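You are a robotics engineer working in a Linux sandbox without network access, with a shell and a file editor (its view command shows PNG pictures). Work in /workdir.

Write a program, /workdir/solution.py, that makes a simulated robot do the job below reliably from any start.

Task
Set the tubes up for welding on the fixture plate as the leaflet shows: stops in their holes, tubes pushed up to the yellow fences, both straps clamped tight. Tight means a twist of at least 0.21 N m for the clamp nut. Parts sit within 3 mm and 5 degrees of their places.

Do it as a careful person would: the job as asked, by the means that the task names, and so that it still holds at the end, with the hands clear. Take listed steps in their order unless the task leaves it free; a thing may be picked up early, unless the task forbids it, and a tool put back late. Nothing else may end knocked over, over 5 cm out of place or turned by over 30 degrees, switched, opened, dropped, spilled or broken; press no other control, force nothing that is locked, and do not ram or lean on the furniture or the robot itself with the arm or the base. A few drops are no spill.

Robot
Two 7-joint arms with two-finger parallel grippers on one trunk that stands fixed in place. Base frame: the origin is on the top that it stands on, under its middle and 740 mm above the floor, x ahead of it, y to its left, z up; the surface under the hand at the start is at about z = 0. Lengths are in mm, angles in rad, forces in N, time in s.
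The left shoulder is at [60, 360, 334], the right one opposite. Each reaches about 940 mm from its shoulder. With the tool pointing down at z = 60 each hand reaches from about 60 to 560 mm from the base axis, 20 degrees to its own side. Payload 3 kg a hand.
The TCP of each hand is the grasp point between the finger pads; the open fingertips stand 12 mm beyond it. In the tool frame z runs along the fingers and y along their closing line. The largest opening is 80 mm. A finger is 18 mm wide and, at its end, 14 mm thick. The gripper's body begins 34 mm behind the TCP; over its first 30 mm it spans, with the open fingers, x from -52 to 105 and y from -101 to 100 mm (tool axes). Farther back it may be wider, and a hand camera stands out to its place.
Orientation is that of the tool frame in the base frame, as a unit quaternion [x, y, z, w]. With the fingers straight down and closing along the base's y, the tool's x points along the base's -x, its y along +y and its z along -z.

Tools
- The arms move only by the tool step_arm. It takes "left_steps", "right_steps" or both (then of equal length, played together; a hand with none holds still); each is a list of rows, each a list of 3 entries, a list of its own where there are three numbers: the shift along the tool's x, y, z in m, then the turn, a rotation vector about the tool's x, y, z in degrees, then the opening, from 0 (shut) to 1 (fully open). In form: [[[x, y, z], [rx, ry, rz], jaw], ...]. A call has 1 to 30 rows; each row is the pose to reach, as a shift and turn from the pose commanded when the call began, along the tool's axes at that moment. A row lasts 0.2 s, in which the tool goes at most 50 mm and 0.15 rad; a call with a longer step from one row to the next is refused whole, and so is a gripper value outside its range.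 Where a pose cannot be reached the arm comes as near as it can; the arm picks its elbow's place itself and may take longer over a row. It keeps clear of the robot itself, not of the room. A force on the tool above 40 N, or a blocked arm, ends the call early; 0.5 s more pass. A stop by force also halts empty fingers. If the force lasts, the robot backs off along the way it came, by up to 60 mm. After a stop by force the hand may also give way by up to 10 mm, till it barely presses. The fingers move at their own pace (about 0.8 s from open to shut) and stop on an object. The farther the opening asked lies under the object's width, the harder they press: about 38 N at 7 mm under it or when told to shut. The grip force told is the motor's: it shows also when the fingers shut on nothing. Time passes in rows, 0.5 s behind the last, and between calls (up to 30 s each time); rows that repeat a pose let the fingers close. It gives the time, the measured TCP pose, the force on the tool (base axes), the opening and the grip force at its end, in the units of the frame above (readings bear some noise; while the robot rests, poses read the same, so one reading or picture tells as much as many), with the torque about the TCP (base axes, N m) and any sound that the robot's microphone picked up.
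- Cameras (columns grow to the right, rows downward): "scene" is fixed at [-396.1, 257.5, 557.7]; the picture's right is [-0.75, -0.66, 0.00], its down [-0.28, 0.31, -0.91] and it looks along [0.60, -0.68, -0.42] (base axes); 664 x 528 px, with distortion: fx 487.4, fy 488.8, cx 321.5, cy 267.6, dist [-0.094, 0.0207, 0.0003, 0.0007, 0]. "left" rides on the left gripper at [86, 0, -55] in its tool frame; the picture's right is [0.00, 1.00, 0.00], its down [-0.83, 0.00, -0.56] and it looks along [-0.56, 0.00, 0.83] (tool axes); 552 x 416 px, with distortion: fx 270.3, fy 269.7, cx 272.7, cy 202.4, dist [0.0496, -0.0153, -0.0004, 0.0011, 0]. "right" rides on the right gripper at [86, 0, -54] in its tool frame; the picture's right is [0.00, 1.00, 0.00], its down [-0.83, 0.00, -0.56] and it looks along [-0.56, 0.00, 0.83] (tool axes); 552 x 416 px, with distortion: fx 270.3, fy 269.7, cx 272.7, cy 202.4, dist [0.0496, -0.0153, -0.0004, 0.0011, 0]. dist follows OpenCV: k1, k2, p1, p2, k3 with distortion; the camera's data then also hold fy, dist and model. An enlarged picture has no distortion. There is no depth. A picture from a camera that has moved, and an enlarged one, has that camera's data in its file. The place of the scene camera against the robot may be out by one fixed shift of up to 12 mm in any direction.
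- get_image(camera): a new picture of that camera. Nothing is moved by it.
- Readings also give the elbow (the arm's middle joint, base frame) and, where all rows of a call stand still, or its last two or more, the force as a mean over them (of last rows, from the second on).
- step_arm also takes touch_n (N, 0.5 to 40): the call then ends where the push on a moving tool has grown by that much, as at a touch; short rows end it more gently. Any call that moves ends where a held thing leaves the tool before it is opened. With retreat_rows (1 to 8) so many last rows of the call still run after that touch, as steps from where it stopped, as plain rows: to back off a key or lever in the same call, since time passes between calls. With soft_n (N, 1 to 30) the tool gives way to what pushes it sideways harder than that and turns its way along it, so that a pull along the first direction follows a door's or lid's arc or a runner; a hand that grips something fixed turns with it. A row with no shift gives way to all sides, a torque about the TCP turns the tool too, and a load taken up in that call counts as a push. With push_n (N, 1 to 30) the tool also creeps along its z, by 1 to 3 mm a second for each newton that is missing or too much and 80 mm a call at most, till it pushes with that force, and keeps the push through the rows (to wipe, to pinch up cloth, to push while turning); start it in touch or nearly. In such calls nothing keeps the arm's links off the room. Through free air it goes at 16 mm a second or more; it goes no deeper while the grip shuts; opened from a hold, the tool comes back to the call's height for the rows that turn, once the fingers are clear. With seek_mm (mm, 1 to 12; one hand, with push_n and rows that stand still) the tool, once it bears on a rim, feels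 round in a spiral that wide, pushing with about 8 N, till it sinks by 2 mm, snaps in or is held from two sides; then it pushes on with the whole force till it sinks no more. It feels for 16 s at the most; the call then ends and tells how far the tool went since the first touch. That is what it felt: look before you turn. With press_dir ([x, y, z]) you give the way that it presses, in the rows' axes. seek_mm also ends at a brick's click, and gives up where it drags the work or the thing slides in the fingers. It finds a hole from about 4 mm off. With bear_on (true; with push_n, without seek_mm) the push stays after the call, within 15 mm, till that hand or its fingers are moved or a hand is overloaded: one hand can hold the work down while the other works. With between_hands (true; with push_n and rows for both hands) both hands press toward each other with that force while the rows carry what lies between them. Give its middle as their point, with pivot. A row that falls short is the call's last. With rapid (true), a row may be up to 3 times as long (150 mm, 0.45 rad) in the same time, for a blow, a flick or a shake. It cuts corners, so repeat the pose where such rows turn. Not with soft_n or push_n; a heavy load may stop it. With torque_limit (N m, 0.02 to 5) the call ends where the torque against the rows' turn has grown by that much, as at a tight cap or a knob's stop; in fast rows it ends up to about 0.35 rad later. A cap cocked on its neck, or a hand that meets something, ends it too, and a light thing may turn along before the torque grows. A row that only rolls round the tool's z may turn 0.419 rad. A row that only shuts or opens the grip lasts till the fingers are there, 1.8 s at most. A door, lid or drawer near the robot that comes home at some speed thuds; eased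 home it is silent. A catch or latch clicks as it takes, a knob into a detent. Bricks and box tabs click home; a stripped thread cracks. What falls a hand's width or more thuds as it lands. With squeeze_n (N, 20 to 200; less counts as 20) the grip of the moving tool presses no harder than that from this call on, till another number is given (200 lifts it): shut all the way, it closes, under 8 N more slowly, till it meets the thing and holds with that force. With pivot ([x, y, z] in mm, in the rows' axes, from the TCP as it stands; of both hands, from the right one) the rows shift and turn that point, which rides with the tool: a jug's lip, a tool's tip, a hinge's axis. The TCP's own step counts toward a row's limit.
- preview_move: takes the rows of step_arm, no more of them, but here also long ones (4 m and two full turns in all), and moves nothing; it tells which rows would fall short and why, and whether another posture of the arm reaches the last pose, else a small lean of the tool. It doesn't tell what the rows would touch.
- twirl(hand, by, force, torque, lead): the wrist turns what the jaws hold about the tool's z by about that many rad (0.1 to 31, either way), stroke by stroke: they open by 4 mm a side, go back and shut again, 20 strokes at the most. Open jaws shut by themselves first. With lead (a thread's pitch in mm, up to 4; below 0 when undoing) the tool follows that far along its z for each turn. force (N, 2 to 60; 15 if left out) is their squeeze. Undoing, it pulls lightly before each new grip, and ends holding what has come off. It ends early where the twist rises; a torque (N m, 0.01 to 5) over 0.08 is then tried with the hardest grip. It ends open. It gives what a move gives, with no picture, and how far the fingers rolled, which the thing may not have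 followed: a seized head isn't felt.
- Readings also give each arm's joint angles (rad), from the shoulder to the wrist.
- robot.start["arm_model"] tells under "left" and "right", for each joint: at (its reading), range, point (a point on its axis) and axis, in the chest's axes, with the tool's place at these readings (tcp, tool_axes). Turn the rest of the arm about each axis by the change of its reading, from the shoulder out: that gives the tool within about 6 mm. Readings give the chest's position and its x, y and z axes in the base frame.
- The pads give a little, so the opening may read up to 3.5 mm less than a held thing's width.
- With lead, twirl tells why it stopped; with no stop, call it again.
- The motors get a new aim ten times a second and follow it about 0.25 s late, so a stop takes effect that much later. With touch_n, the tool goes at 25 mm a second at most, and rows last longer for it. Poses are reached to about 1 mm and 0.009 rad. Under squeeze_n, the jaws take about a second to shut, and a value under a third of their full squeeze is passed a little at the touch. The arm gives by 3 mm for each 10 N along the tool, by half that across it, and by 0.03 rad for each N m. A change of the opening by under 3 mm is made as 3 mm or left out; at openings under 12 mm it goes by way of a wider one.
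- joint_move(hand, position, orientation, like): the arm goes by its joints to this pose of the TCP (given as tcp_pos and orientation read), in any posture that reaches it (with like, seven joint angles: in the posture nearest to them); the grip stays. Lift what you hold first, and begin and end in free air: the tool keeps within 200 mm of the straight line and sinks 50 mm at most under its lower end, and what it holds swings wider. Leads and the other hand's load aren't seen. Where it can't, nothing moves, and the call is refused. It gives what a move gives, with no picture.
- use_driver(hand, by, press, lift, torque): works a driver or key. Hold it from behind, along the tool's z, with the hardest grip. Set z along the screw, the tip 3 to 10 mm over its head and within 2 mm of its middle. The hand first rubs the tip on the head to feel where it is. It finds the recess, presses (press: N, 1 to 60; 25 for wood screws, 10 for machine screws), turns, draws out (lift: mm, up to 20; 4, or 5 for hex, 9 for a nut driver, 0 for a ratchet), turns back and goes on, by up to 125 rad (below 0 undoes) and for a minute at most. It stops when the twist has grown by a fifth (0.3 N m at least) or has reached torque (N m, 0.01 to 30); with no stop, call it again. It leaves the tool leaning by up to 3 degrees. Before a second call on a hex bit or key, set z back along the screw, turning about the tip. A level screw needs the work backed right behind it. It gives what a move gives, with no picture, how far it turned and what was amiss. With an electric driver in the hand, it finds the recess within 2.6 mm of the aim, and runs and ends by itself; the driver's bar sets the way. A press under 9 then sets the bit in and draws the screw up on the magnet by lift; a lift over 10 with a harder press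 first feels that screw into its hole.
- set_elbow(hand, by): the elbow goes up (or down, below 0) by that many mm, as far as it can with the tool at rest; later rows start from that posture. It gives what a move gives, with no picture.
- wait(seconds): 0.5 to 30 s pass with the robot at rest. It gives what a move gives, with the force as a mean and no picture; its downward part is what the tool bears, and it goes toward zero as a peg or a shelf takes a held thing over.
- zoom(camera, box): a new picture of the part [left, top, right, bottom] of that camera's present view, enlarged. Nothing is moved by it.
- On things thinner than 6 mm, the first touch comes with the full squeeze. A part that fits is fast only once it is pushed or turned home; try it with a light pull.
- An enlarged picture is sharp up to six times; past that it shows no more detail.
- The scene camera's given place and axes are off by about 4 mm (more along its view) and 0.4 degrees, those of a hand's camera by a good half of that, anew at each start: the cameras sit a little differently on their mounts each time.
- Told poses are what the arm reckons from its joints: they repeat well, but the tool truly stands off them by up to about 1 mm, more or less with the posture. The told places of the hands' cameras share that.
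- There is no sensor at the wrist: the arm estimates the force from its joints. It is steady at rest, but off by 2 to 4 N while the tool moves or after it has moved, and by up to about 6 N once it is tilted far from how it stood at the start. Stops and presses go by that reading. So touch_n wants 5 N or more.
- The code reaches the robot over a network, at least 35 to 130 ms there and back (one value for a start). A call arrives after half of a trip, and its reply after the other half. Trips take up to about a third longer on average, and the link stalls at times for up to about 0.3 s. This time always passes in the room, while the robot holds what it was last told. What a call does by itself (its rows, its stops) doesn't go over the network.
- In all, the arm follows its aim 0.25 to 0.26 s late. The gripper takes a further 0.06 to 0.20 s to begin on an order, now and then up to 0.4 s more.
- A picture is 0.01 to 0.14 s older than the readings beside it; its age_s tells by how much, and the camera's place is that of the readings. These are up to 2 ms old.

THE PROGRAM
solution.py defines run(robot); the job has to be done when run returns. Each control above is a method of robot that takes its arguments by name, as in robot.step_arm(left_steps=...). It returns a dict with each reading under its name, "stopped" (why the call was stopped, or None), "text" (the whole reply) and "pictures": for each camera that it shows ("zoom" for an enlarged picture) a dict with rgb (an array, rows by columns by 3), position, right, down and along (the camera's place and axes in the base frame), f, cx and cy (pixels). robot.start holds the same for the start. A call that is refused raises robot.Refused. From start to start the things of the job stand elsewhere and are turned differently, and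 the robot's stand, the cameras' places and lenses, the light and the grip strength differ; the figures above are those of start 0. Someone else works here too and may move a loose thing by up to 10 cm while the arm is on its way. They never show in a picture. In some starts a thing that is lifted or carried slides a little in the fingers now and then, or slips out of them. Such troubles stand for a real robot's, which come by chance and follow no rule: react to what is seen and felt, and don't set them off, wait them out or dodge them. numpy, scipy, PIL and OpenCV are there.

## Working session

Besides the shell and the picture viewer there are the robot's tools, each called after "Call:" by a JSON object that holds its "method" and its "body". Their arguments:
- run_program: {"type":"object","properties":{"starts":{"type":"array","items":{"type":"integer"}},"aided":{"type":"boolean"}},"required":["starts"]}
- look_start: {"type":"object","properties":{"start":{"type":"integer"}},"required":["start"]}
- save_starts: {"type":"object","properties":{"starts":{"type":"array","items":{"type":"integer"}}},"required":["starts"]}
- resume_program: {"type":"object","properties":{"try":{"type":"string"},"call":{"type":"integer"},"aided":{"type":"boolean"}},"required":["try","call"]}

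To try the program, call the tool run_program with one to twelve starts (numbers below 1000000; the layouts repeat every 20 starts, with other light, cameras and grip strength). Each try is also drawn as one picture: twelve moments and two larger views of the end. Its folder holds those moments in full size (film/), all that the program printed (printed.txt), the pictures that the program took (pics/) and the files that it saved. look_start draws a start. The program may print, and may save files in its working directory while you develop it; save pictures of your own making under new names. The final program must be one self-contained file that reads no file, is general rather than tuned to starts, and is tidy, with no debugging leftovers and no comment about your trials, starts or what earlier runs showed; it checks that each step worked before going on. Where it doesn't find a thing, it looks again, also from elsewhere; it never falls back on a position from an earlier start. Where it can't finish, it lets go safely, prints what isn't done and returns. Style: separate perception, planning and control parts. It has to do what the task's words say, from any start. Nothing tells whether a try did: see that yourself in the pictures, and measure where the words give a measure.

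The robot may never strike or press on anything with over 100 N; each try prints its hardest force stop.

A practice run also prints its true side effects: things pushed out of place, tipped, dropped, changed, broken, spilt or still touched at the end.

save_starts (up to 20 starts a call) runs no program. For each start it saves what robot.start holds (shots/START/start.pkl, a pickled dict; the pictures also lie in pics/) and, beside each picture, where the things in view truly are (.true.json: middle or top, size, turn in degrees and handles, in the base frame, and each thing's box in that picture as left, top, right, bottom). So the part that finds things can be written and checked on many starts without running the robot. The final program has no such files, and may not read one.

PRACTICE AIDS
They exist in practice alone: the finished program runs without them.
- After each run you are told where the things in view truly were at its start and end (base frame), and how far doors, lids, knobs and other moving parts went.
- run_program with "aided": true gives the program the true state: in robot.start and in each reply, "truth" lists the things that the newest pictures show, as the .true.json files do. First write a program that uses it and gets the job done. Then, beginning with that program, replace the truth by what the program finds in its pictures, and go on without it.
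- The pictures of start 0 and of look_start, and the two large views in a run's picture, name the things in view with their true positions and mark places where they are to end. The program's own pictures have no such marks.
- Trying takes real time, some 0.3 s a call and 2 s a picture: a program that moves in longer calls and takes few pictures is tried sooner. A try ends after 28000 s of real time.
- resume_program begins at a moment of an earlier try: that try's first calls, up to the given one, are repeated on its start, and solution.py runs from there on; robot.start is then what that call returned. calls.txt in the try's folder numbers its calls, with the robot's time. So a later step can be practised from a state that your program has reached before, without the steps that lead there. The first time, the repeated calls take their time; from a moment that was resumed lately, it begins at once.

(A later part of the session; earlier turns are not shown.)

Call:
{"method": "run_program", "body": {"starts": [125,126,127,128,129,131,132,133,134,137,143,158]}}

```text
start 125: the program ran to its end; ended at 1438 s after 766 calls; force stops 0; side effects: none; picture: runs/043_start125/film.png
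truly, at the start (base frame, mm): long tube middle [383.0, 13.0, 13.0], turned -10.0 degrees; long tube middle [358.0, -63.0, 13.0], turned -1.0 degrees; short tube middle [238.0, -151.0, 13.0], turned -134.0 degrees; short tube middle [475.0, -175.0, 13.0], turned 97.0 degrees; short tube middle [485.0, -751.0, 13.0], turned -12.0 degrees; round stop middle [419.0, -557.0, 17.0], turned 118.0 degrees; round stop middle [388.0, -687.0, 17.0], turned -84.0 degrees; round stop middle [364.0, -755.0, 17.0], turned -86.0 degrees; round stop middle [502.0, -364.0, 17.0], turned 5.0 degrees; clamp strap middle [423.0, -602.0, 6.0], turned -91.0 degrees; clamp strap middle [417.0, -647.0, 6.0], turned -90.0 degrees; clamp nut middle [479.0, -534.0, 6.0], turned 158.0 degrees; clamp nut middle [488.0, -287.0, 6.0], turned 33.0 degrees; welding leaflet middle [639.0, -357.0, 133.0], turned -92.0 degrees; rubber glide middle [486.0, 94.0, 6.0], turned -90.0 degrees; rubber glide middle [486.0, 166.0, 6.0], turned -90.0 degrees
truly, at the end (base frame, mm): long tube middle [241.0, -365.0, 33.0], turned -90.0 degrees; long tube middle [390.0, -365.0, 33.0], turned -90.0 degrees; short tube middle [316.0, -341.0, 33.0], turned 180.0 degrees; short tube middle [316.0, -240.0, 33.0], turned 0.0 degrees; short tube middle [316.0, -489.0, 33.0], turned 180.0 degrees; round stop middle [215.0, -265.0, 26.0], turned -107.0 degrees; round stop middle [315.0, -365.0, 26.0], turned -99.0 degrees; round stop middle [315.0, -515.0, 26.0], turned 49.0 degrees; round stop middle [215.0, -465.0, 26.0], turned -145.0 degrees; round stop middle [315.0, -315.0, 26.0], turned 35.0 degrees; round stop middle [315.0, -465.0, 26.0], turned 31.0 degrees; clamp strap middle [314.0, -415.0, 51.0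], turned -90.0 degrees; clamp strap middle [314.0, -265.0, 51.0], turned -90.0 degrees; clamp nut middle [315.0, -415.0, 63.0], turned 157.0 degrees; clamp nut middle [315.0, -265.0, 63.0], turned -58.0 degrees; stop block middle [260.0, -665.0, 9.0], turned -90.0 degrees
Looking again: the long tube at (382, 14) is no longer there.
The tubes are set up and both straps are clamped.

start 126: the program ran to its end; ended at 1304 s after 672 calls; force stops 2, the hardest at 40 N; side effects: none; picture: runs/043_start126/film.png
truly, at the start (base frame, mm): long tube middle [308.0, -92.0, 13.0], turned -5.0 degrees; long tube middle [277.0, -167.0, 13.0], turned -176.0 degrees; short tube middle [343.0, -259.0, 13.0], turned 145.0 degrees; short tube middle [477.0, -391.0, 13.0], turned 56.0 degrees; short tube middle [110.0, -775.0, 13.0], turned 142.0 degrees; round stop middle [560.0, -742.0, 17.0], turned 32.0 degrees; round stop middle [335.0, -711.0, 17.0], turned 22.0 degrees; round stop middle [221.0, -881.0, 17.0], turned -41.0 degrees; round stop middle [499.0, -692.0, 17.0], turned -125.0 degrees; round stop middle [398.0, -711.0, 17.0], turned -71.0 degrees; round stop middle [151.0, -484.0, 17.0], turned -16.0 degrees; clamp strap middle [445.0, -634.0, 6.0], turned -1.0 degrees; clamp strap middle [438.0, -824.0, 6.0], turned -71.0 degrees; clamp nut middle [495.0, -494.0, 6.0], turned 4.0 degrees; clamp nut middle [508.0, -628.0, 6.0], turned 115.0 degrees; rubber glide middle [486.0, -6.0, 6.0], turned -90.0 degrees
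truly, at the end (base frame, mm): long tube middle [390.0, -465.0, 33.0], turned -90.0 degrees; long tube middle [241.0, -465.0, 33.0], turned 90.0 degrees; short tube middle [316.0, -340.0, 33.0], turned 0.0 degrees; short tube middle [316.0, -589.0, 33.0], turned -180.0 degrees; short tube middle [316.0, -440.0, 33.0], turned 0.0 degrees; round stop middle [315.0, -565.0, 26.0], turned -43.0 degrees; round stop middle [215.0, -565.0, 26.0], turned 24.0 degrees; round stop middle [315.0, -615.0, 26.0], turned 79.0 degrees; round stop middle [315.0, -465.0, 26.0], turned -84.0 degrees; round stop middle [315.0, -415.0, 26.0], turned -41.0 degrees; round stop middle [215.0, -365.0, 26.0], turned -50.0 degrees; clamp strap middle [314.0, -365.0, 51.0], turned 90.0 degrees; clamp strap middle [315.0, -515.0, 51.0], turned -90.0 degrees; clamp nut middle [315.0, -365.0, 63.0], turned -135.0 degrees; clamp nut middle [315.0, -515.0, 63.0], turned 70.0 degrees; stop block middle [260.0, -765.0, 9.0], turned -90.0 degrees
Looking again: the strap at (445, -634) is no longer there.
The tubes are set up and both straps are clamped.

start 127: the program ran to its end; ended at 1713 s after 860 calls; force stops 1, the hardest at 40 N; side effects: none; picture: runs/043_start127/film.png
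truly, at the start (base frame, mm): long tube middle [503.0, -107.0, 13.0], turned 5.0 degrees; long tube middle [512.0, -182.0, 13.0], turned -2.0 degrees; short tube middle [207.0, -166.0, 13.0], turned 67.0 degrees; short tube middle [331.0, -258.0, 13.0], turned 3.0 degrees; short tube middle [405.0, -820.0, 13.0], turned 0.0 degrees; round stop middle [173.0, -469.0, 17.0], turned -62.0 degrees; round stop middle [145.0, -665.0, 17.0], turned -79.0 degrees; round stop middle [398.0, -868.0, 17.0], turned -49.0 degrees; round stop middle [127.0, -572.0, 17.0], turned -104.0 degrees; round stop middle [349.0, -754.0, 17.0], turned -69.0 degrees; round stop middle [67.0, -673.0, 17.0], turned -101.0 degrees; clamp strap middle [418.0, -665.0, 6.0], turned -86.0 degrees; clamp strap middle [520.0, -758.0, 6.0], turned -85.0 degrees; clamp nut middle [475.0, -535.0, 6.0], turned -29.0 degrees; clamp nut middle [479.0, -461.0, 6.0], turned 23.0 degrees; rubber glide middle [486.0, -6.0, 6.0], turned -90.0 degrees
truly, at the end (base frame, mm): long tube middle [241.0, -465.0, 33.0], turned -90.0 degrees; long tube middle [390.0, -466.0, 33.0], turned 90.0 degrees; short tube middle [316.0, -340.0, 33.0], turned 0.0 degrees; short tube middle [316.0, -440.0, 33.0], turned 0.0 degrees; short tube middle [316.0, -590.0, 33.0], turned -180.0 degrees; round stop middle [315.0, -465.0, 26.0], turned 178.0 degrees; round stop middle [215.0, -365.0, 26.0], turned -18.0 degrees; round stop middle [315.0, -565.0, 26.0], turned 75.0 degrees; round stop middle [315.0, -415.0, 26.0], turned -49.0 degrees; round stop middle [215.0, -565.0, 26.0], turned -69.0 degrees; round stop middle [315.0, -615.0, 26.0], turned -169.0 degrees; clamp strap middle [314.0, -515.0, 51.0], turned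 90.0 degrees; clamp strap middle [315.0, -365.0, 51.0], turned -90.0 degrees; clamp nut middle [315.0, -515.0, 63.0], turned -76.0 degrees; clamp nut middle [315.0, -365.0, 63.0], turned 69.0 degrees; stop block middle [260.0, -765.0, 9.0], turned -90.0 degrees
Looking again: the stop is not in the fingers.
Looking again: the stop does not go down into its place.
Looking again: the long tube is not in the fingers.
Looking again: the long tube at (615, -82) is no longer there.
Looking again: the long tube at (627, -84) is no longer there.
Looking again: the long tube at (625, -83) is no longer there.
The tubes are set up and both straps are clamped.

start 128: the program ran to its end; ended at 1310 s after 684 calls; force stops 0; side effects: none; picture: runs/043_start128/film.png
truly, at the start (base frame, mm): long tube middle [274.0, -77.0, 13.0], turned -4.0 degrees; long tube middle [424.0, -150.0, 13.0], turned -1.0 degrees; short tube middle [203.0, -201.0, 13.0], turned -8.0 degrees; short tube middle [476.0, -257.0, 13.0], turned -90.0 degrees; short tube middle [517.0, -815.0, 13.0], turned 176.0 degrees; round stop middle [468.0, -653.0, 17.0], turned 28.0 degrees; round stop middle [125.0, -576.0, 17.0], turned -82.0 degrees; round stop middle [112.0, -798.0, 17.0], turned -98.0 degrees; round stop middle [96.0, -621.0, 17.0], turned -3.0 degrees; round stop middle [159.0, -690.0, 17.0], turned 73.0 degrees; clamp strap middle [472.0, -713.0, 6.0], turned -87.0 degrees; clamp strap middle [412.0, -763.0, 6.0], turned -92.0 degrees; clamp nut middle [310.0, -255.0, 6.0], turned -17.0 degrees; rubber glide middle [486.0, -6.0, 6.0], turned -90.0 degrees; stop block middle [260.0, -765.0, 9.0], turned -90.0 degrees; rubber glide middle [486.0, 66.0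, 6.0], turned -90.0 degrees
truly, at the end (base frame, mm): long tube middle [390.0, -465.0, 33.0], turned -90.0 degrees; long tube middle [241.0, -465.0, 33.0], turned -90.0 degrees; short tube middle [316.0, -340.0, 33.0], turned 0.0 degrees; short tube middle [316.0, -440.0, 33.0], turned -180.0 degrees; short tube middle [316.0, -590.0, 33.0], turned 0.0 degrees; round stop middle [315.0, -615.0, 26.0], turned -48.0 degrees; round stop middle [315.0, -465.0, 26.0], turned 164.0 degrees; round stop middle [315.0, -565.0, 26.0], turned -67.0 degrees; round stop middle [215.0, -565.0, 26.0], turned 23.0 degrees; round stop middle [315.0, -415.0, 26.0], turned 28.0 degrees; round stop middle [215.0, -365.0, 26.0], turned -152.0 degrees; clamp strap middle [315.0, -515.0, 51.0], turned 90.0 degrees; clamp strap middle [314.0, -365.0, 51.0], turned -90.0 degrees; clamp nut middle [315.0, -515.0, 63.0], turned -128.0 degrees; clamp nut middle [315.0, -365.0, 63.0], turned 148.0 degrees; stop block middle [260.0, -765.0, 9.0], turned -90.0 degrees
Looking again: the strap is not in the fingers.
The tubes are set up and both straps are clamped.

start 129: the program ran to its end; ended at 1370 s after 682 calls; force stops 0; side effects: none; picture: runs/043_start129/film.png
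truly, at the start (base frame, mm): long tube middle [557.0, -107.0, 13.0], turned 180.0 degrees; long tube middle [370.0, -154.0, 13.0], turned -1.0 degrees; short tube middle [247.0, -250.0, 13.0], turned -36.0 degrees; short tube middle [468.0, -286.0, 13.0], turned 89.0 degrees; short tube middle [68.0, -589.0, 13.0], turned -111.0 degrees; round stop middle [165.0, -483.0, 17.0], turned 49.0 degrees; round stop middle [81.0, -729.0, 17.0], turned 127.0 degrees; round stop middle [23.0, -763.0, 17.0], turned -98.0 degrees; round stop middle [106.0, -461.0, 17.0], turned -175.0 degrees; round stop middle [448.0, -754.0, 17.0], turned -128.0 degrees; round stop middle [206.0, -658.0, 17.0], turned 21.0 degrees; clamp strap middle [558.0, -759.0, 6.0], turned -46.0 degrees; clamp strap middle [439.0, -654.0, 6.0], turned -88.0 degrees; clamp nut middle [363.0, -771.0, 6.0], turned -110.0 degrees; clamp nut middle [497.0, -608.0, 6.0], turned 85.0 degrees; rubber glide middle [486.0, -6.0, 6.0], turned -90.0 degrees
truly, at the end (base frame, mm): long tube middle [241.0, -465.0, 33.0], turned -90.0 degrees; long tube middle [390.0, -465.0, 33.0], turned 90.0 degrees; short tube middle [316.0, -589.0, 33.0], turned 0.0 degrees; short tube middle [316.0, -340.0, 33.0], turned 180.0 degrees; short tube middle [316.0, -440.0, 33.0], turned 0.0 degrees; round stop middle [315.0, -565.0, 26.0], turned -83.0 degrees; round stop middle [215.0, -365.0, 26.0], turned -98.0 degrees; round stop middle [215.0, -565.0, 26.0], turned -98.0 degrees; round stop middle [315.0, -615.0, 26.0], turned 125.0 degrees; round stop middle [315.0, -415.0, 26.0], turned 142.0 degrees; round stop middle [315.0, -465.0, 26.0], turned -39.0 degrees; clamp strap middle [315.0, -365.0, 51.0], turned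 90.0 degrees; clamp strap middle [314.0, -515.0, 51.0], turned 90.0 degrees; clamp nut middle [315.0, -515.0, 63.0], turned -112.0 degrees; clamp nut middle [315.0, -365.0, 63.0], turned -66.0 degrees; stop block middle [260.0, -765.0, 9.0], turned -90.0 degrees
The tubes are set up and both straps are clamped.

start 131: the program ran to its end; ended at 1587 s after 841 calls; force stops 0; side effects: none; picture: runs/043_start131/film.png
truly, at the start (base frame, mm): long tube middle [419.0, -76.0, 13.0], turned -1.0 degrees; long tube middle [323.0, -143.0, 13.0], turned 7.0 degrees; short tube middle [230.0, -246.0, 13.0], turned -158.0 degrees; short tube middle [455.0, -244.0, 13.0], turned -10.0 degrees; short tube middle [428.0, -836.0, 13.0], turned 155.0 degrees; round stop middle [144.0, -550.0, 17.0], turned 4.0 degrees; round stop middle [44.0, -823.0, 17.0], turned 82.0 degrees; round stop middle [270.0, -878.0, 17.0], turned 127.0 degrees; round stop middle [465.0, -484.0, 17.0], turned -138.0 degrees; round stop middle [518.0, -543.0, 17.0], turned 116.0 degrees; round stop middle [502.0, -615.0, 17.0], turned -118.0 degrees; clamp strap middle [81.0, -654.0, 6.0], turned -10.0 degrees; clamp strap middle [425.0, -756.0, 6.0], turned -90.0 degrees; clamp nut middle [478.0, -329.0, 6.0], turned -18.0 degrees; clamp nut middle [548.0, -716.0, 6.0], turned 30.0 degrees; stop block middle [260.0, -765.0, 9.0], turned -90.0 degrees
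truly, at the end (base frame, mm): long tube middle [241.0, -465.0, 33.0], turned -90.0 degrees; long tube middle [390.0, -465.0, 33.0], turned 90.0 degrees; short tube middle [316.0, -441.0, 33.0], turned 180.0 degrees; short tube middle [316.0, -340.0, 33.0], turned 0.0 degrees; short tube middle [316.0, -589.0, 33.0], turned 0.0 degrees; round stop middle [315.0, -565.0, 26.0], turned 63.0 degrees; round stop middle [315.0, -465.0, 26.0], turned -156.0 degrees; round stop middle [315.0, -615.0, 26.0], turned -114.0 degrees; round stop middle [215.0, -365.0, 26.0], turned -3.0 degrees; round stop middle [215.0, -565.0, 26.0], turned 116.0 degrees; round stop middle [315.0, -415.0, 26.0], turned -103.0 degrees; clamp strap middle [316.0, -365.0, 51.0], turned -90.0 degrees; clamp strap middle [315.0, -515.0, 51.0], turned 90.0 degrees; clamp nut middle [315.0, -365.0, 63.0], turned -149.0 degrees; clamp nut middle [315.0, -515.0, 63.0], turned -45.0 degrees; stop block middle [260.0, -765.0, 9.0], turned -90.0 degrees
Looking again: the stop does not go down into its place.
The tubes are set up and both straps are clamped.

start 132: the program ran to its end; ended at 1647 s after 886 calls; force stops 0; side effects: none; picture: runs/043_start132/film.png
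truly, at the start (base frame, mm): long tube middle [368.0, -2.0, 13.0], turned -5.0 degrees; long tube middle [365.0, -60.0, 13.0], turned 0.0 degrees; short tube middle [244.0, -129.0, 13.0], turned 22.0 degrees; short tube middle [435.0, -135.0, 13.0], turned 147.0 degrees; short tube middle [392.0, -700.0, 13.0], turned -1.0 degrees; round stop middle [343.0, -560.0, 17.0], turned -141.0 degrees; round stop middle [175.0, -724.0, 17.0], turned 102.0 degrees; round stop middle [476.0, -747.0, 17.0], turned -174.0 degrees; clamp strap middle [425.0, -600.0, 6.0], turned -90.0 degrees; clamp strap middle [469.0, -653.0, 6.0], turned -91.0 degrees; clamp nut middle [498.0, -234.0, 6.0], turned 76.0 degrees; clamp nut middle [480.0, -454.0, 6.0], turned -165.0 degrees; rubber glide middle [486.0, 94.0, 6.0], turned -90.0 degrees; rubber glide middle [414.0, 94.0, 6.0], turned -90.0 degrees; knurled foot middle [331.0, 94.0, 24.0], turned -90.0 degrees; rubber glide middle [486.0, 166.0, 6.0], turned -90.0 degrees
truly, at the end (base frame, mm): long tube middle [241.0, -365.0, 33.0], turned -90.0 degrees; long tube middle [390.0, -366.0, 33.0], turned -90.0 degrees; short tube middle [316.0, -341.0, 33.0], turned 180.0 degrees; short tube middle [316.0, -240.0, 33.0], turned 0.0 degrees; short tube middle [316.0, -490.0, 33.0], turned -180.0 degrees; round stop middle [215.0, -265.0, 26.0], turned 8.0 degrees; round stop middle [215.0, -465.0, 26.0], turned 9.0 degrees; round stop middle [315.0, -365.0, 26.0], turned 28.0 degrees; round stop middle [315.0, -315.0, 26.0], turned -7.0 degrees; round stop middle [315.0, -465.0, 26.0], turned -138.0 degrees; round stop middle [315.0, -515.0, 26.0], turned -54.0 degrees; clamp strap middle [314.0, -414.0, 51.0], turned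 -90.0 degrees; clamp strap middle [314.0, -265.0, 51.0], turned -90.0 degrees; clamp nut middle [315.0, -415.0, 63.0], turned -180.0 degrees; clamp nut middle [315.0, -265.0, 63.0], turned 106.0 degrees; stop block middle [260.0, -665.0, 9.0], turned -90.0 degrees
Looking again: the long tube is not in the fingers.
Looking again: the strap is not in the fingers.
The tubes are set up and both straps are clamped.

start 133: the program ran to its end; ended at 1296 s after 681 calls; force stops 1, the hardest at 40 N; side effects: none; picture: runs/043_start133/film.png
truly, at the start (base frame, mm): long tube middle [410.0, -93.0, 13.0], turned -177.0 degrees; long tube middle [331.0, -152.0, 13.0], turned 3.0 degrees; short tube middle [210.0, -234.0, 13.0], turned -165.0 degrees; short tube middle [468.0, -215.0, 13.0], turned -178.0 degrees; short tube middle [459.0, -813.0, 13.0], turned 1.0 degrees; round stop middle [164.0, -547.0, 17.0], turned -134.0 degrees; round stop middle [349.0, -833.0, 17.0], turned 28.0 degrees; round stop middle [134.0, -625.0, 17.0], turned -62.0 degrees; round stop middle [497.0, -561.0, 17.0], turned -9.0 degrees; round stop middle [569.0, -852.0, 17.0], turned -17.0 degrees; round stop middle [407.0, -875.0, 17.0], turned -52.0 degrees; clamp strap middle [450.0, -710.0, 6.0], turned -92.0 degrees; clamp strap middle [464.0, -756.0, 6.0], turned -88.0 degrees; clamp nut middle [476.0, -662.0, 6.0], turned 80.0 degrees; clamp nut middle [503.0, -409.0, 6.0], turned 9.0 degrees; rubber glide middle [486.0, -6.0, 6.0], turned -90.0 degrees
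truly, at the end (base frame, mm): long tube middle [241.0, -465.0, 33.0], turned 90.0 degrees; long tube middle [390.0, -465.0, 33.0], turned 90.0 degrees; short tube middle [316.0, -440.0, 33.0], turned -180.0 degrees; short tube middle [316.0, -340.0, 33.0], turned 0.0 degrees; short tube middle [316.0, -590.0, 33.0], turned 180.0 degrees; round stop middle [315.0, -615.0, 26.0], turned 24.0 degrees; round stop middle [315.0, -415.0, 26.0], turned 132.0 degrees; round stop middle [215.0, -565.0, 26.0], turned -62.0 degrees; round stop middle [215.0, -365.0, 26.0], turned 126.0 degrees; round stop middle [315.0, -465.0, 26.0], turned 135.0 degrees; round stop middle [315.0, -565.0, 26.0], turned 68.0 degrees; clamp strap middle [314.0, -515.0, 51.0], turned 90.0 degrees; clamp strap middle [315.0, -364.0, 51.0], turned -90.0 degrees; clamp nut middle [315.0, -515.0, 63.0], turned -107.0 degrees; clamp nut middle [315.0, -365.0, 63.0], turned -177.0 degrees; stop block middle [260.0, -765.0, 9.0], turned -90.0 degrees
Looking again: the stop at (163, -548) is no longer there.
The tubes are set up and both straps are clamped.

start 134: the program ran to its end; ended at 1513 s after 806 calls; force stops 0; side effects: none; picture: runs/043_start134/film.png
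truly, at the start (base frame, mm): long tube middle [268.0, -80.0, 13.0], turned -2.0 degrees; long tube middle [205.0, -151.0, 13.0], turned -8.0 degrees; short tube middle [267.0, -249.0, 13.0], turned -154.0 degrees; short tube middle [479.0, -347.0, 13.0], turned 66.0 degrees; short tube middle [490.0, -837.0, 13.0], turned -10.0 degrees; round stop middle [73.0, -869.0, 17.0], turned 178.0 degrees; round stop middle [381.0, -807.0, 17.0], turned 148.0 degrees; round stop middle [380.0, -749.0, 17.0], turned 33.0 degrees; round stop middle [233.0, -883.0, 17.0], turned -66.0 degrees; round stop middle [228.0, -661.0, 17.0], turned -55.0 degrees; round stop middle [169.0, -573.0, 17.0], turned -132.0 degrees; clamp strap middle [418.0, -695.0, 6.0], turned -90.0 degrees; clamp strap middle [107.0, -738.0, 6.0], turned 30.0 degrees; clamp nut middle [487.0, -523.0, 6.0], turned -20.0 degrees; clamp nut middle [493.0, -595.0, 6.0], turned -95.0 degrees; rubber glide middle [486.0, -6.0, 6.0], turned -90.0 degrees
truly, at the end (base frame, mm): long tube middle [241.0, -465.0, 33.0], turned -90.0 degrees; long tube middle [390.0, -465.0, 33.0], turned -90.0 degrees; short tube middle [316.0, -340.0, 33.0], turned 180.0 degrees; short tube middle [316.0, -441.0, 33.0], turned 180.0 degrees; short tube middle [316.0, -590.0, 33.0], turned 180.0 degrees; round stop middle [315.0, -615.0, 26.0], turned -52.0 degrees; round stop middle [315.0, -465.0, 26.0], turned -92.0 degrees; round stop middle [315.0, -415.0, 26.0], turned -177.0 degrees; round stop middle [315.0, -565.0, 26.0], turned 57.0 degrees; round stop middle [215.0, -365.0, 26.0], turned -10.0 degrees; round stop middle [215.0, -565.0, 26.0], turned -132.0 degrees; clamp strap middle [315.0, -515.0, 51.0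], turned 90.0 degrees; clamp strap middle [314.0, -364.0, 51.0], turned -90.0 degrees; clamp nut middle [315.0, -365.0, 63.0], turned 59.0 degrees; clamp nut middle [315.0, -515.0, 63.0], turned -157.0 degrees; stop block middle [260.0, -765.0, 9.0], turned -90.0 degrees
Looking again: the stop at (73, -869) is no longer there.
Looking again: the stop does not go down into its place.
Looking again: the short tube sits askew in the fingers.
The tubes are set up and both straps are clamped.

start 137: the program ran to its end; ended at 1647 s after 807 calls; force stops 1, the hardest at 40 N; side effects: none; picture: runs/043_start137/film.png
truly, at the start (base frame, mm): long tube middle [347.0, -69.0, 13.0], turned -2.0 degrees; long tube middle [275.0, -159.0, 13.0], turned 0.0 degrees; short tube middle [476.0, -416.0, 13.0], turned -112.0 degrees; short tube middle [323.0, -248.0, 13.0], turned -47.0 degrees; short tube middle [424.0, -806.0, 13.0], turned -2.0 degrees; round stop middle [368.0, -875.0, 17.0], turned 176.0 degrees; round stop middle [471.0, -656.0, 17.0], turned -114.0 degrees; round stop middle [177.0, -678.0, 17.0], turned -34.0 degrees; round stop middle [613.0, -806.0, 17.0], turned 143.0 degrees; round stop middle [225.0, -876.0, 17.0], turned 139.0 degrees; round stop middle [122.0, -566.0, 17.0], turned 19.0 degrees; clamp strap middle [425.0, -700.0, 6.0], turned -90.0 degrees; clamp strap middle [420.0, -752.0, 6.0], turned -81.0 degrees; clamp nut middle [458.0, -534.0, 6.0], turned 93.0 degrees; clamp nut middle [473.0, -583.0, 6.0], turned -98.0 degrees; rubber glide middle [486.0, -6.0, 6.0], turned -90.0 degrees
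truly, at the end (base frame, mm): long tube middle [241.0, -465.0, 33.0], turned -90.0 degrees; long tube middle [390.0, -465.0, 33.0], turned 90.0 degrees; short tube middle [316.0, -441.0, 33.0], turned 0.0 degrees; short tube middle [316.0, -340.0, 33.0], turned 0.0 degrees; short tube middle [316.0, -590.0, 33.0], turned -180.0 degrees; round stop middle [315.0, -465.0, 26.0], turned -170.0 degrees; round stop middle [215.0, -565.0, 26.0], turned -128.0 degrees; round stop middle [315.0, -615.0, 26.0], turned 48.0 degrees; round stop middle [315.0, -415.0, 26.0], turned -127.0 degrees; round stop middle [315.0, -565.0, 26.0], turned -85.0 degrees; round stop middle [215.0, -365.0, 26.0], turned 125.0 degrees; clamp strap middle [315.0, -515.0, 51.0], turned 90.0 degrees; clamp strap middle [315.0, -365.0, 51.0], turned -90.0 degrees; clamp nut middle [315.0, -515.0, 63.0], turned 39.0 degrees; clamp nut middle [315.0, -365.0, 63.0], turned 120.0 degrees; stop block middle [260.0, -765.0, 9.0], turned -90.0 degrees
Looking again: the stop at (176, -678) is no longer there.
The tubes are set up and both straps are clamped.

start 143: the program ran to its end; ended at 2281 s after 1145 calls; force stops 0; side effects: none; picture: runs/043_start143/film.png
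truly, at the start (base frame, mm): long tube middle [443.0, 79.0, 13.0], turned -2.0 degrees; long tube middle [472.0, -50.0, 13.0], turned -7.0 degrees; short tube middle [158.0, -92.0, 13.0], turned -14.0 degrees; short tube middle [493.0, -260.0, 13.0], turned 69.0 degrees; round stop middle [450.0, -452.0, 17.0], turned 46.0 degrees; clamp strap middle [439.0, -554.0, 6.0], turned -91.0 degrees; clamp strap middle [411.0, -603.0, 6.0], turned -89.0 degrees; clamp nut middle [490.0, -681.0, 6.0], turned 6.0 degrees; clamp nut middle [506.0, -503.0, 6.0], turned 158.0 degrees; welding leaflet middle [645.0, -382.0, 133.0], turned -89.0 degrees; rubber glide middle [486.0, 144.0, 6.0], turned -90.0 degrees; rubber glide middle [414.0, 144.0, 6.0], turned -90.0 degrees; knurled foot middle [331.0, 144.0, 24.0], turned -90.0 degrees; rubber glide middle [486.0, 216.0, 6.0], turned -90.0 degrees; rubber glide middle [414.0, 216.0, 6.0], turned -90.0 degrees
truly, at the end (base frame, mm): long tube middle [241.0, -315.0, 33.0], turned -90.0 degrees; long tube middle [390.0, -316.0, 33.0], turned 90.0 degrees; short tube middle [316.0, -190.0, 33.0], turned 180.0 degrees; short tube middle [316.0, -290.0, 33.0], turned -180.0 degrees; short tube middle [316.0, -440.0, 33.0], turned 180.0 degrees; round stop middle [315.0, -265.0, 26.0], turned 110.0 degrees; round stop middle [315.0, -315.0, 26.0], turned 85.0 degrees; round stop middle [215.0, -215.0, 26.0], turned -167.0 degrees; round stop middle [215.0, -415.0, 26.0], turned 11.0 degrees; round stop middle [315.0, -415.0, 26.0], turned 76.0 degrees; round stop middle [315.0, -465.0, 26.0], turned -30.0 degrees; clamp strap middle [315.0, -365.0, 51.0], turned -90.0 degrees; clamp strap middle [315.0, -215.0, 51.0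], turned -90.0 degrees; clamp nut middle [315.0, -365.0, 63.0], turned -87.0 degrees; clamp nut middle [315.0, -215.0, 63.0], turned -148.0 degrees; stop block middle [260.0, -615.0, 9.0], turned -90.0 degrees
Planning anew: the stop at (143, -440) lies otherwise than it seemed.
Looking again: the long tube is not in the fingers.
Planning anew: the arm cannot follow the way.
Looking again: the short tube is not in the fingers.
Looking again: the short tube at (421, -615) is no longer there.
Looking again: the short tube at (325, -289) is no longer there.
Looking again: the short tube at (430, -617) is no longer there.
The tubes are set up and both straps are clamped.

start 158: the program ran to its end; ended at 2835 s after 1549 calls; force stops 1, the hardest at 40 N; side effects: none; picture: runs/043_start158/film.png
truly, at the start (base frame, mm): long tube middle [374.0, 4.0, 13.0], turned 1.0 degrees; long tube middle [294.0, -54.0, 13.0], turned 0.0 degrees; short tube middle [237.0, -153.0, 13.0], turned -157.0 degrees; short tube middle [423.0, -328.0, 13.0], turned -109.0 degrees; short tube middle [352.0, -716.0, 13.0], turned -1.0 degrees; round stop middle [411.0, -512.0, 17.0], turned -92.0 degrees; round stop middle [345.0, -581.0, 12.0], turned -1.0 degrees; round stop middle [400.0, -557.0, 17.0], turned 22.0 degrees; round stop middle [369.0, -656.0, 17.0], turned -157.0 degrees; round stop middle [296.0, -595.0, 17.0], turned -54.0 degrees; clamp strap middle [443.0, -603.0, 6.0], turned 91.0 degrees; clamp strap middle [430.0, -761.0, 6.0], turned -89.0 degrees; clamp nut middle [438.0, -177.0, 6.0], turned 94.0 degrees; clamp nut middle [438.0, -438.0, 6.0], turned -103.0 degrees; welding leaflet middle [580.0, -356.0, 133.0], turned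 -93.0 degrees; rubber glide middle [436.0, 94.0, 6.0], turned -90.0 degrees
truly, at the end (base frame, mm): long tube middle [191.0, -365.0, 33.0], turned 90.0 degrees; long tube middle [340.0, -365.0, 33.0], turned 90.0 degrees; short tube middle [266.0, -241.0, 33.0], turned 0.0 degrees; short tube middle [266.0, -340.0, 33.0], turned 0.0 degrees; short tube middle [266.0, -490.0, 33.0], turned -180.0 degrees; round stop middle [258.0, -71.0, 17.0], turned -9.0 degrees; round stop middle [265.0, -515.0, 26.0], turned -138.0 degrees; round stop middle [165.0, -265.0, 26.0], turned -146.0 degrees; round stop middle [265.0, -465.0, 26.0], turned -34.0 degrees; round stop middle [265.0, -365.0, 26.0], turned -81.0 degrees; round stop middle [265.0, -315.0, 26.0], turned 35.0 degrees; clamp strap middle [443.0, -603.0, 6.0], turned 91.0 degrees; clamp strap middle [430.0, -761.0, 6.0], turned -89.0 degrees; clamp nut middle [438.0, -177.0, 6.0], turned 94.0 degrees; clamp nut middle [438.0, -438.0, 6.0], turned -103.0 degrees; knurled foot middle [209.0, 94.0, 24.0], turned -90.0 degrees
Looking again: the stop cannot be put in with this grip.
Looking again: the stop is not in the fingers.
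Looking again: the stop is not in the fingers.
Looking again: a part has left its place.
Looking again: no stop can be gripped.
Looking again: the stop is not in the fingers.
Looking again: no stop can be gripped.
Looking again: no stop can be gripped.
Looking again: no stop can be gripped.
Looking again: no stop can be gripped.
Looking again: no stop can be gripped.
The job is not finished: the attempts with the stop have run out.
Not done: put in (stop), push home (long tube), push back (long tube), look over (long tube), push home (long tube), check (long t
```

```bash
cd /workdir; cp -r src /tmp/src_043; grep -n "PRINT\|==\|pick \|freeing\|review" runs/043_start158/log.txt | cut -c1-190 | head -110
```

```text
2:  56 == put_in stop [-150.     0.    11.5] ck1
3:  56 pick the stop at (90, -656) cost 2.3 0.1 0.8 (81,-653,31.8 y164 p53) -> (165,-256,40.3 y89 p53) open 40.0 40.0
12: 118 == put_in stop [-150.  -200.    11.5] ck2
13: 118 pick the stop at (411, -513) cost 0.6 0.1 0.4 (410,-514,28.9 y30 p-15) -> (165,-466,37.4 y104 p-15) open 40.0 40.0
22: 151 == put_in stop [-50.  -50.   11.5] ck3
23: 151 pick the stop at (296, -596) cost 0.6 0.1 0.2 (297,-596,28.9 y0 p15) -> (265,-315,37.4 y89 p15) open 40.0 40.0
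32: 182 == put_in stop [ -50.  -100.    11.5] ck4
33: 182 pick the stop at (400, -558) cost 0.0 0.1 1.1 (400,-558,29.0 y0 p0) -> (265,-366,37.5 y-45 p0) open 40.0 40.0
43: 217 PRINT Looking again: the stop cannot be put in with this grip.
47: 269   review v29 True 
49: 269 == put_in stop [ -50.  -100.    11.5] ck5
50: 269 pick the stop at (369, -657) cost 0.6 0.2 0.2 (370,-657,28.9 y0 p15) -> (265,-365,37.4 y74 p15) open 40.0 40.0
57: 314 == put_in stop [ -50.  -200.    11.5] ck6
58: 314 pick the stop at (71, -624) cost 0.0 0.2 0.4 (71,-624,29.0 y0 p0) -> (265,-466,37.5 y-60 p0) open 40.0 40.0
65: 348 == put_in stop [ -50.  -250.    11.5] ck7
66: 348 freeing the stop at (344, -587) Transfer the stop at (344, -587) 2s
67: 348 pick the stop at (344, -587) cost 3.3 2.8 0.3 (344,-583,18.0 y89 p0) -> (72,-600,18.0 y0 p0) open 40.0 40.0
75: 375 PRINT Looking again: the stop is not in the fingers.
76: 401   review v41 True 
78: 401 == put_in stop [ -50.  -250.    11.5] ck8
79: 401 pick the stop at (67, -599) cost 2.3 0.3 0.1 (57,-598,18.9 y177 p50) -> (267,-522,40.8 y104 p-40) open 40.0 40.0
84: 437 PRINT Looking again: the stop is not in the fingers.
90: 479   review v48 True 
92: 479 == put_in stop [ -50.  -250.    11.5] ck9
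93: 479 freeing the stop at (318, -634) Transfer the stop at (318, -634) 5s
94: 479 pick the stop at (318, -634) cost 2.0 0.1 0.3 (318,-634,18.0 y44 p0) -> (68,-600,18.0 y44 p0) open 40.0 40.0
101: 523 pick the stop at (68, -600) cost 3.3 0.5 0.3 (59,-608,19.6 y45 p-29) -> (261,-522,43.0 y-120 p61) open 40.0 40.0
108: 559 == put_in long tube [ 25.5 -99.5  12.5] ck10
109: 559 pick the long tube at (294, -54) cost 0.0 0.2 2.2 (294,-54,20.0 y0 p0) -> (320,-374,40.0 y89 p0) open 41.0 31.0
133: 644 == put_in long tube [-123.5  -99.5   12.5] ck11
134: 644 pick the long tube at (375, 4) cost 0.4 0.3 3.6 (363,4,20.0 y-178 p0) -> (220,-487,40.0 y-90 p0) open 41.0 35.0
205: 924   review v71 True lo(-0.5,-0.8,0.1) lo(-1.6,-7.1,0.0)
206: 924 == put_in short tube [-49.   25.5  12.5] ck12
207: 924 pick the short tube at (237, -153) cost 3.4 0.2 2.9 (215,-162,29.0 y22 p0) -> (290,-241,54.5 y179 p0) open 41.0 41.0
216: 963 == put_in short tube [-49.  -75.   12.5] ck13
217: 963 pick the short tube at (423, -328) cost 3.4 0.9 2.0 (416,-351,29.0 y71 p0) -> (290,-341,49.0 y179 p0) open 41.0 41.0
226:1003 == put_in short tube [ -49.  -225.    12.5] ck14
227:1003 freeing the short tube at (352, -716) Stroke the short tube at (352, -716) 1s
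234:1020 pick the short tube at (352, -680) cost 1.4 0.2 1.8 (328,-679,20.0 y-1 p0) -> (290,-491,40.0 y179 p0) open 41.0 41.0
246:1066   review v82 True lo(-0.2,-0.9,0.3) lo(-1.6,-7.1,0.0) sh(-0.4,-0.4,0.1) sh(0.1,0.2,0.1) sh(-0.6,-0.4,0.3)
274:1158   review v90 False lo(-0.4,-1.0,0.0) lo(-0.7,-1.8,0.1) sh(-0.1,-0.6,0.0) sh(0.1,0.3,0.1) sh(-0.2,0.6,0.0)
275:1158 PRINT Looking again: a part has left its place.
276:1180   review v96 True lo(-1.0,-0.9,0.1) lo(-1.0,-1.8,0.3) sh(0.2,-0.5,0.1) sh(0.3,0.4,0.0) sh(0.3,0.7,0.1)
278:1180 == put_in stop [-150.  -200.    11.5] ck15
288:1220 freeing the stop at (141, -498) Transfer the stop at (141, -498) 1s
289:1220 pick the stop at (141, -498) cost 3.8 0.9 0.1 (141,-500,37.1 y-89 p45) -> (260,-74,17.1 y-90 p45) open 34.0 40.0
296:1249 freeing the stop at (260, -72) Transfer the stop at (260, -72) 1s
297:1249 pick the stop at (260, -72) cost 2.3 0.3 0.3 (260,-63,19.5 y-90 p-34) -> (265,-77,31.7 y-45 p56) open 40.0 40.0
304:1281 freeing the stop at (261, -72) Transfer the stop at (261, -72) 0s
305:1281 pick the stop at (261, -72) cost 0.0 0.1 0.1 (261,-72,29.0 y-44 p0) -> (260,-72,29.0 y0 p0) open 40.0 40.0
312:1306 freeing the stop at (260, -73) Transfer the stop at (260, -73) 0s
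313:1306 pick the stop at (260, -73) cost 0.0 0.1 0.1 (260,-73,29.0 y0 p0) -> (260,-72,29.0 y0 p0) open 40.0 40.0
322:1331 freeing the stop at (260, -71) Transfer the stop at (260, -71) 0s
323:1331 pick the stop at (260, -71) cost 0.0 0.1 0.1 (260,-71,29.0 y0 p0) -> (260,-72,29.0 y0 p0) open 40.0 40.0
330:1354 freeing the stop at (260, -72) Transfer the stop at (260, -72) 0s
331:1354 pick the stop at (260, -72) cost 0.0 0.1 0.1 (260,-72,29.0 y0 p0) -> (260,-72,29.0 y0 p0) open 40.0 40.0
338:1378 freeing the stop at (260, -72) Transfer the stop at (260, -72) 0s
339:1378 pick the stop at (260, -72) cost 0.0 0.1 0.1 (260,-72,29.0 y0 p0) -> (260,-72,29.0 y0 p0) open 40.0 40.0
346:1402 freeing the stop at (260, -72) Transfer the stop at (260, -72) 0s
347:1402 pick the stop at (260, -72) cost 0.0 0.1 0.1 (260,-72,29.0 y0 p0) -> (260,-72,29.0 y0 p0) open 40.0 40.0
354:1426 PRINT Looking again: no stop can be gripped.
355:1456   review v120 True lo(-0.7,-0.5,0.1) lo(-1.0,-0.2,0.1) sh(0.1,-0.3,0.2) sh(0.2,0.6,0.1) sh(0.4,1.1,0.1)
357:1456 == put_in stop [-150.  -200.    11.5] ck16
361:1469 freeing the stop at (260, -72) Transfer the stop at (260, -72) 0s
362:1469 pick the stop at (260, -72) cost 0.0 0.1 0.1 (260,-72,29.0 y0 p0) -> (260,-72,29.0 y0 p0) open 40.0 40.0
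369:1496 freeing the stop at (260, -72) Transfer the stop at (260, -72) 0s
370:1496 pick the stop at (260, -72) cost 0.0 0.1 0.1 (260,-72,29.0 y0 p0) -> (260,-72,29.0 y0 p0) open 40.0 40.0
377:1520 freeing the stop at (260, -72) Transfer the stop at (260, -72) 0s
378:1520 pick the stop at (260, -72) cost 0.0 0.1 0.1 (260,-72,29.0 y0 p0) -> (260,-72,29.0 y0 p0) open 40.0 40.0
385:1543 freeing the stop at (260, -72) Transfer the stop at (260, -72) 0s
386:1543 pick the stop at (260, -72) cost 0.0 0.1 0.1 (260,-72,29.0 y0 p0) -> (260,-72,29.0 y0 p0) open 40.0 40.0
393:1568 freeing the stop at (260, -72) Transfer the stop at (260, -72) 0s
394:1568 pick the stop at (260, -72) cost 0.0 0.1 0.1 (260,-72,29.0 y0 p0) -> (260,-72,29.0 y0 p0) open 40.0 40.0
402:1588 PRINT Looking again: the stop is not in the fingers.
403:1611   review v137 True lo(-0.3,-1.1,0.3) lo(-1.1,-0.7,0.2) sh(0.2,-0.8,0.2) sh(0.3,0.2,0.0) sh(0.5,0.7,0.0)
405:1611 == put_in stop [-150.  -200.    11.5] ck17
409:1625 freeing the stop at (259, -71) Transfer the stop at (259, -71) 0s
410:1625 pick the stop at (259, -71) cost 0.0 0.1 0.1 (259,-71,29.0 y0 p0) -> (260,-72,29.0 y0 p0) open 40.0 40.0
417:1654 freeing the stop at (260, -72) Transfer the stop at (260, -72) 0s
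418:1654 pick the stop at (260, -72) cost 0.0 0.1 0.1 (260,-72,29.0 y0 p0) -> (260,-72,29.0 y0 p0) open 40.0 40.0
425:1678 freeing the stop at (260, -72) Transfer the stop at (260, -72) 0s
426:1678 pick the stop at (260, -72) cost 0.0 0.1 0.1 (260,-72,29.0 y0 p0) -> (260,-72,29.0 y0 p0) open 40.0 40.0
433:1703 freeing the stop at (260, -72) Transfer the stop at (260, -72) 0s
434:1703 pick the stop at (260, -72) cost 0.0 0.1 0.1 (260,-72,29.0 y0 p0) -> (260,-72,29.0 y0 p0) open 40.0 40.0
441:1727 freeing the stop at (260, -72) Transfer the stop at (260, -72) 0s
442:1727 pick the stop at (260, -72) cost 0.0 0.1 0.1 (260,-72,29.0 y0 p0) -> (260,-72,29.0 y0 p0) open 40.0 40.0
449:1750 freeing the stop at (260, -72) Transfer the stop at (260, -72) 0s
450:1750 pick the stop at (260, -72) cost 0.0 0.1 0.1 (260,-72,29.0 y0 p0) -> (260,-72,29.0 y0 p0) open 40.0 40.0
459:1775 freeing the stop at (260, -72) Transfer the stop at (260, -72) 0s
460:1775 pick the stop at (260, -72) cost 0.0 0.1 0.1 (260,-72,29.0 y0 p0) -> (260,-72,29.0 y0 p0) open 40.0 40.0
467:1798 freeing the stop at (260, -72) Transfer the stop at (260, -72) 0s
468:1798 pick the stop at (260, -72) cost 0.0 0.1 0.1 (260,-72,29.0 y0 p0) -> (260,-72,29.0 y0 p0) open 40.0 40.0
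475:1821 PRINT Looking again: no stop can be gripped.
481:1860   review v160 True lo(-0.3,-0.8,0.0) lo(-0.6,-0.5,0.2) sh(0.2,-0.0,0.3) sh(0.1,0.6,0.1) sh(0.3,0.9,0.1)
483:1860 == put_in stop [-150.  -200.    11.5] ck18
487:1874 freeing the stop at (260, -72) Transfer the stop at (260, -72) 0s
488:1874 pick the stop at (260, -72) cost 0.0 0.1 0.1 (260,-72,29.0 y0 p0) -> (260,-72,29.0 y0 p0) open 40.0 40.0
495:1900 freeing the stop at (259, -72) Transfer the stop at (259, -72) 0s
496:1900 pick the stop at (259, -72) cost 0.0 0.1 0.1 (259,-72,29.0 y0 p0) -> (260,-72,29.0 y0 p0) open 40.0 40.0
503:1923 freeing the stop at (260, -72) Transfer the stop at (260, -72) 0s
504:1923 pick the stop at (260, -72) cost 0.0 0.1 0.1 (260,-72,29.0 y0 p0) -> (260,-72,29.0 y0 p0) open 40.0 40.0
511:1947 freeing the stop at (260, -72) Transfer the stop at (260, -72) 0s
512:1947 pick the stop at (260, -72) cost 0.0 0.1 0.1 (260,-72,29.0 y0 p0) -> (260,-72,29.0 y0 p0) open 40.0 40.0
519:1971 freeing the stop at (260, -72) Transfer the stop at (260, -72) 0s
520:1971 pick the stop at (260, -72) cost 0.0 0.1 0.1 (260,-72,29.0 y0 p0) -> (260,-72,29.0 y0 p0) open 40.0 40.0
527:1996 freeing the stop at (260, -72) Transfer the stop at (260, -72) 0s
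528:1996 pick the stop at (260, -72) cost 0.0 0.1 0.1 (260,-72,29.0 y0 p0) -> (260,-72,29.0 y0 p0) open 40.0 40.0
535:2020 freeing the stop at (260, -72) Transfer the stop at (260, -72) 0s
536:2020 pick the stop at (260, -72) cost 0.0 0.1 0.1 (260,-72,29.0 y0 p0) -> (260,-72,29.0 y0 p0) open 40.0 40.0
543:2045 freeing the stop at (260, -72) Transfer the stop at (260, -72) 0s
```

```bash
cd /workdir && for s in 126 127 133 137 158; do echo == $s; grep -n -B4 -A2 -i "40 N\|above\|exceed" runs/043_start$s/log.txt | grep -v shift | cut -c1-230; done
```

```text
== 126
225-1023   descend gap -0.2 off [ 0.1  -0.29] cmd [-0.2  -0.51 -0.73] deg 0.16 F [-0.7  2.1 -0.9] 
226-1026   picked w 28.8 F [ 1.2  2.8 -0.8]
227-1029   held v74 m 1.00 s 0.50 d [0.11 0.04 0.38] deg [ 0.   -0.05 -0.  ] e 0.60
229:1034   play False [ 314.1  -515.37   79.96] want [ 313.69 -516.22   78.22] F [2.  1.1 0.7] in row 5 : passed its limit at 40 N (the readings are from after the stop)
230-1035   play True [ 314.09 -515.27   78.55] want [ 313.69 -516.22   78.22] F [-0.3  6.1  4.7] 
231-1035   descend gap -0.2 off [-0.21  0.32] cmd [-0.61 -0.63 -0.52] deg 0.25 F [-0.3  6.1  4.7] 
--
241-1231   roll 1.21 of 2.60 0.12 [ 0.08 -0.3  -0.44] 0.42 in row 12 : the torque grew by the amount asked
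242-1237   roll 0.38 of 2.60 0.12 [ 0.28  0.02 -0.12] 0.42 in row 5 : the torque grew by the amount asked
243-1275   roll 0.01 of 2.60 0.12 [ 0.08 -0.56  0.33] 0.25 in row 3 : the torque grew by the amount asked
244-1276   drift 0.00/1.3>1.3 0.01/0.9>0.9 0.02/1.0>1.0 0.03/1.0>1.0 0.05/1.1>1.1 0.06/1.0>1.0 0.07/0.9>0.9 0.08/1.1>1.1 0.04/0.7>0.7 0.05/0.9>0.9 0.07/0.7>0.7 0.07/0.6>0.6 0.08/0.3>0.3 0.07/0.6>0.6 0.07/0.2>0.2 0.07/0.7>0.7 0.09/
245:1286   play False [ 314.4  -515.06   81.65] want [ 314.48 -515.06   78.28] F [ 1.   0.6 -1.4] in row 10 : passed its limit at 40 N (the readings are from after the stop)
246-1287   play False [ 314.3  -515.16   81.65] want [ 314.48 -515.06   78.28] F [0.  2.5 2.2] in row 3 : changed by as much as was asked
247-1287   descend gap 3.8 off [-0.1   0.05] cmd [-0.1   0.05  3.83] deg 0.12 F [0.  2.5 2.2] in row 3 : changed by as much as was asked
== 127
158- 681 == put_in long tube [-123.5  -99.5   12.5] ck13
159- 681 freeing the long tube at (689, -75) Stroke the long tube at (689, -75) 1s
160- 681 drag the long tube at (689, -75) [-64.38  -8.93   0.  ] (688,-75,39.0 y7 p-15) cost 1.6
161- 697   settle v76 long tube m 1.00 s 0.91 d [1.08 0.45 0.  ] at [689.84 -74.34  12.62] e 1.00
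162: 703   play False [688.84 -73.88  40.97] want [689.2  -74.52  38.91] F [ 0.7 -0.8  0. ] in row 4 : passed its limit at 40 N (the readings are from after the stop)
163- 704   play True [689.24 -74.18  39.97] want [689.2  -74.52  38.91] F [-0.9  0.   3.5] 
164- 704   descend gap 0.9 off [0.17 0.27] cmd [ 0.13 -0.07 -0.13] deg 0.16 F [-0.9  0.   3.5] 
== 133
252-1240   roll 0.84 of 2.60 0.12 [-0.15 -0.    0.31] 0.42 in row 9 : the torque grew by the amount asked
253-1247   roll 0.37 of 2.60 0.12 [ 0.23  0.1  -0.53] 0.42 in row 5 : the torque grew by the amount asked
254-1268   roll 0.02 of 2.60 0.12 [0.23 0.1  0.38] 0.25 in row 3 : the torque grew by the amount asked
255-1269   drift 0.00/0.7>0.7 0.01/0.6>0.6 0.01/0.5>0.5 0.04/0.3>0.3 0.02/0.4>0.4 0.03/0.6>0.6 0.03/0.9>0.9 0.04/0.6>0.6 0.04/0.9>0.9 0.06/0.8>0.8 0.07/1.0>1.0 0.06/0.7>0.7 0.08/0.9>0.9 0.08/0.5>0.5 0.09/0.7>0.7 0.09/1.5>1.5 0.09/
256:1279   play False [ 314.05 -515.75   82.03] want [ 313.81 -515.46   77.41] F [ 0.2  0.9 -0.4] in row 9 : passed its limit at 40 N (the readings are from after the stop)
257-1280   play False [ 314.05 -515.75   81.73] want [ 313.81 -515.46   77.41] F [0.4 1.2 1.6] in row 2 : changed by as much as was asked
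258-1280   descend gap 3.8 off [-0.45 -0.2 ] cmd [-0.45 -0.2   3.79] deg 0.14 F [0.4 1.2 1.6] in row 2 : changed by as much as was asked
== 137
262-1536   roll 2.54 of 2.60 0.12 [-0.44  0.28 -0.26] 0.42 in row 24 : the torque grew by the amount asked
263-1545   roll 0.38 of 2.60 0.12 [-0.42  0.51  0.08] 0.42 in row 6 : the torque grew by the amount asked
264-1618   roll 0.05 of 2.60 0.12 [-0.33  0.32  0.27] 0.25 in row 3 : the torque grew by the amount asked
265-1619   drift 0.00/0.4>0.4 0.01/0.5>0.5 0.01/0.4>0.4 0.03/0.2>0.2 0.04/0.4>0.4 0.03/0.3>0.3 0.04/0.2>0.2 0.04/0.3>0.3 0.04/0.3>0.3 0.06/0.5>0.5 0.06/0.7>0.7 0.07/0.5>0.5 0.08/0.5>0.5 0.09/0.4>0.4 0.10/0.6>0.7 0.07/0.7>0.7 0.07/
266:1629   play False [ 315.35 -515.08   81.57] want [ 315.27 -515.45   78.15] F [ 0.2  0.5 -0.6] in row 9 : passed its limit at 40 N (the readings are from after the stop)
267-1630   play False [ 315.45 -515.08   81.56] want [ 315.27 -515.45   78.15] F [1.1 0.  0.6] in row 3 : changed by as much as was asked
268-1630   descend gap 3.4 off [0.47 0.43] cmd [0.47 0.43 3.36] deg 0.17 F [1.1 0.  0.6] in row 3 : changed by as much as was asked
== 158
159- 745   inspect v62 long tube [ 28.99 -32.93  -0.  ] deg -0.06
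160- 745 shove {'firmly': False} 0.0 the long tube at (221, -398) [ 0.06 25.9  -0.  ] (220,-558,39.0 y179 p0) cost 0.6
161- 758   descend gap -0.1 off [-0.21  0.01] cmd [-0.   -0.32 -0.09] deg 0.21 F [ 0.2  0.2 -0.5] 
162: 760   play False [ 219.99 -527.92   39.96] want [ 220.42 -524.75   39.  ] F [-0.7 -0.9 -1.8] in row 10 : passed its limit at 40 N (the readings are from after the stop)
163- 760   creep left 4.37 cmd 4.37 deg -0.19 F [-0.7 -0.9 -1.8]
164- 770   settle v63 long tube m 1.00 s 1.00 d [-0.56  1.3   0.  ] at [ 220.21 -370.76   32.5 ] e 1.00
```

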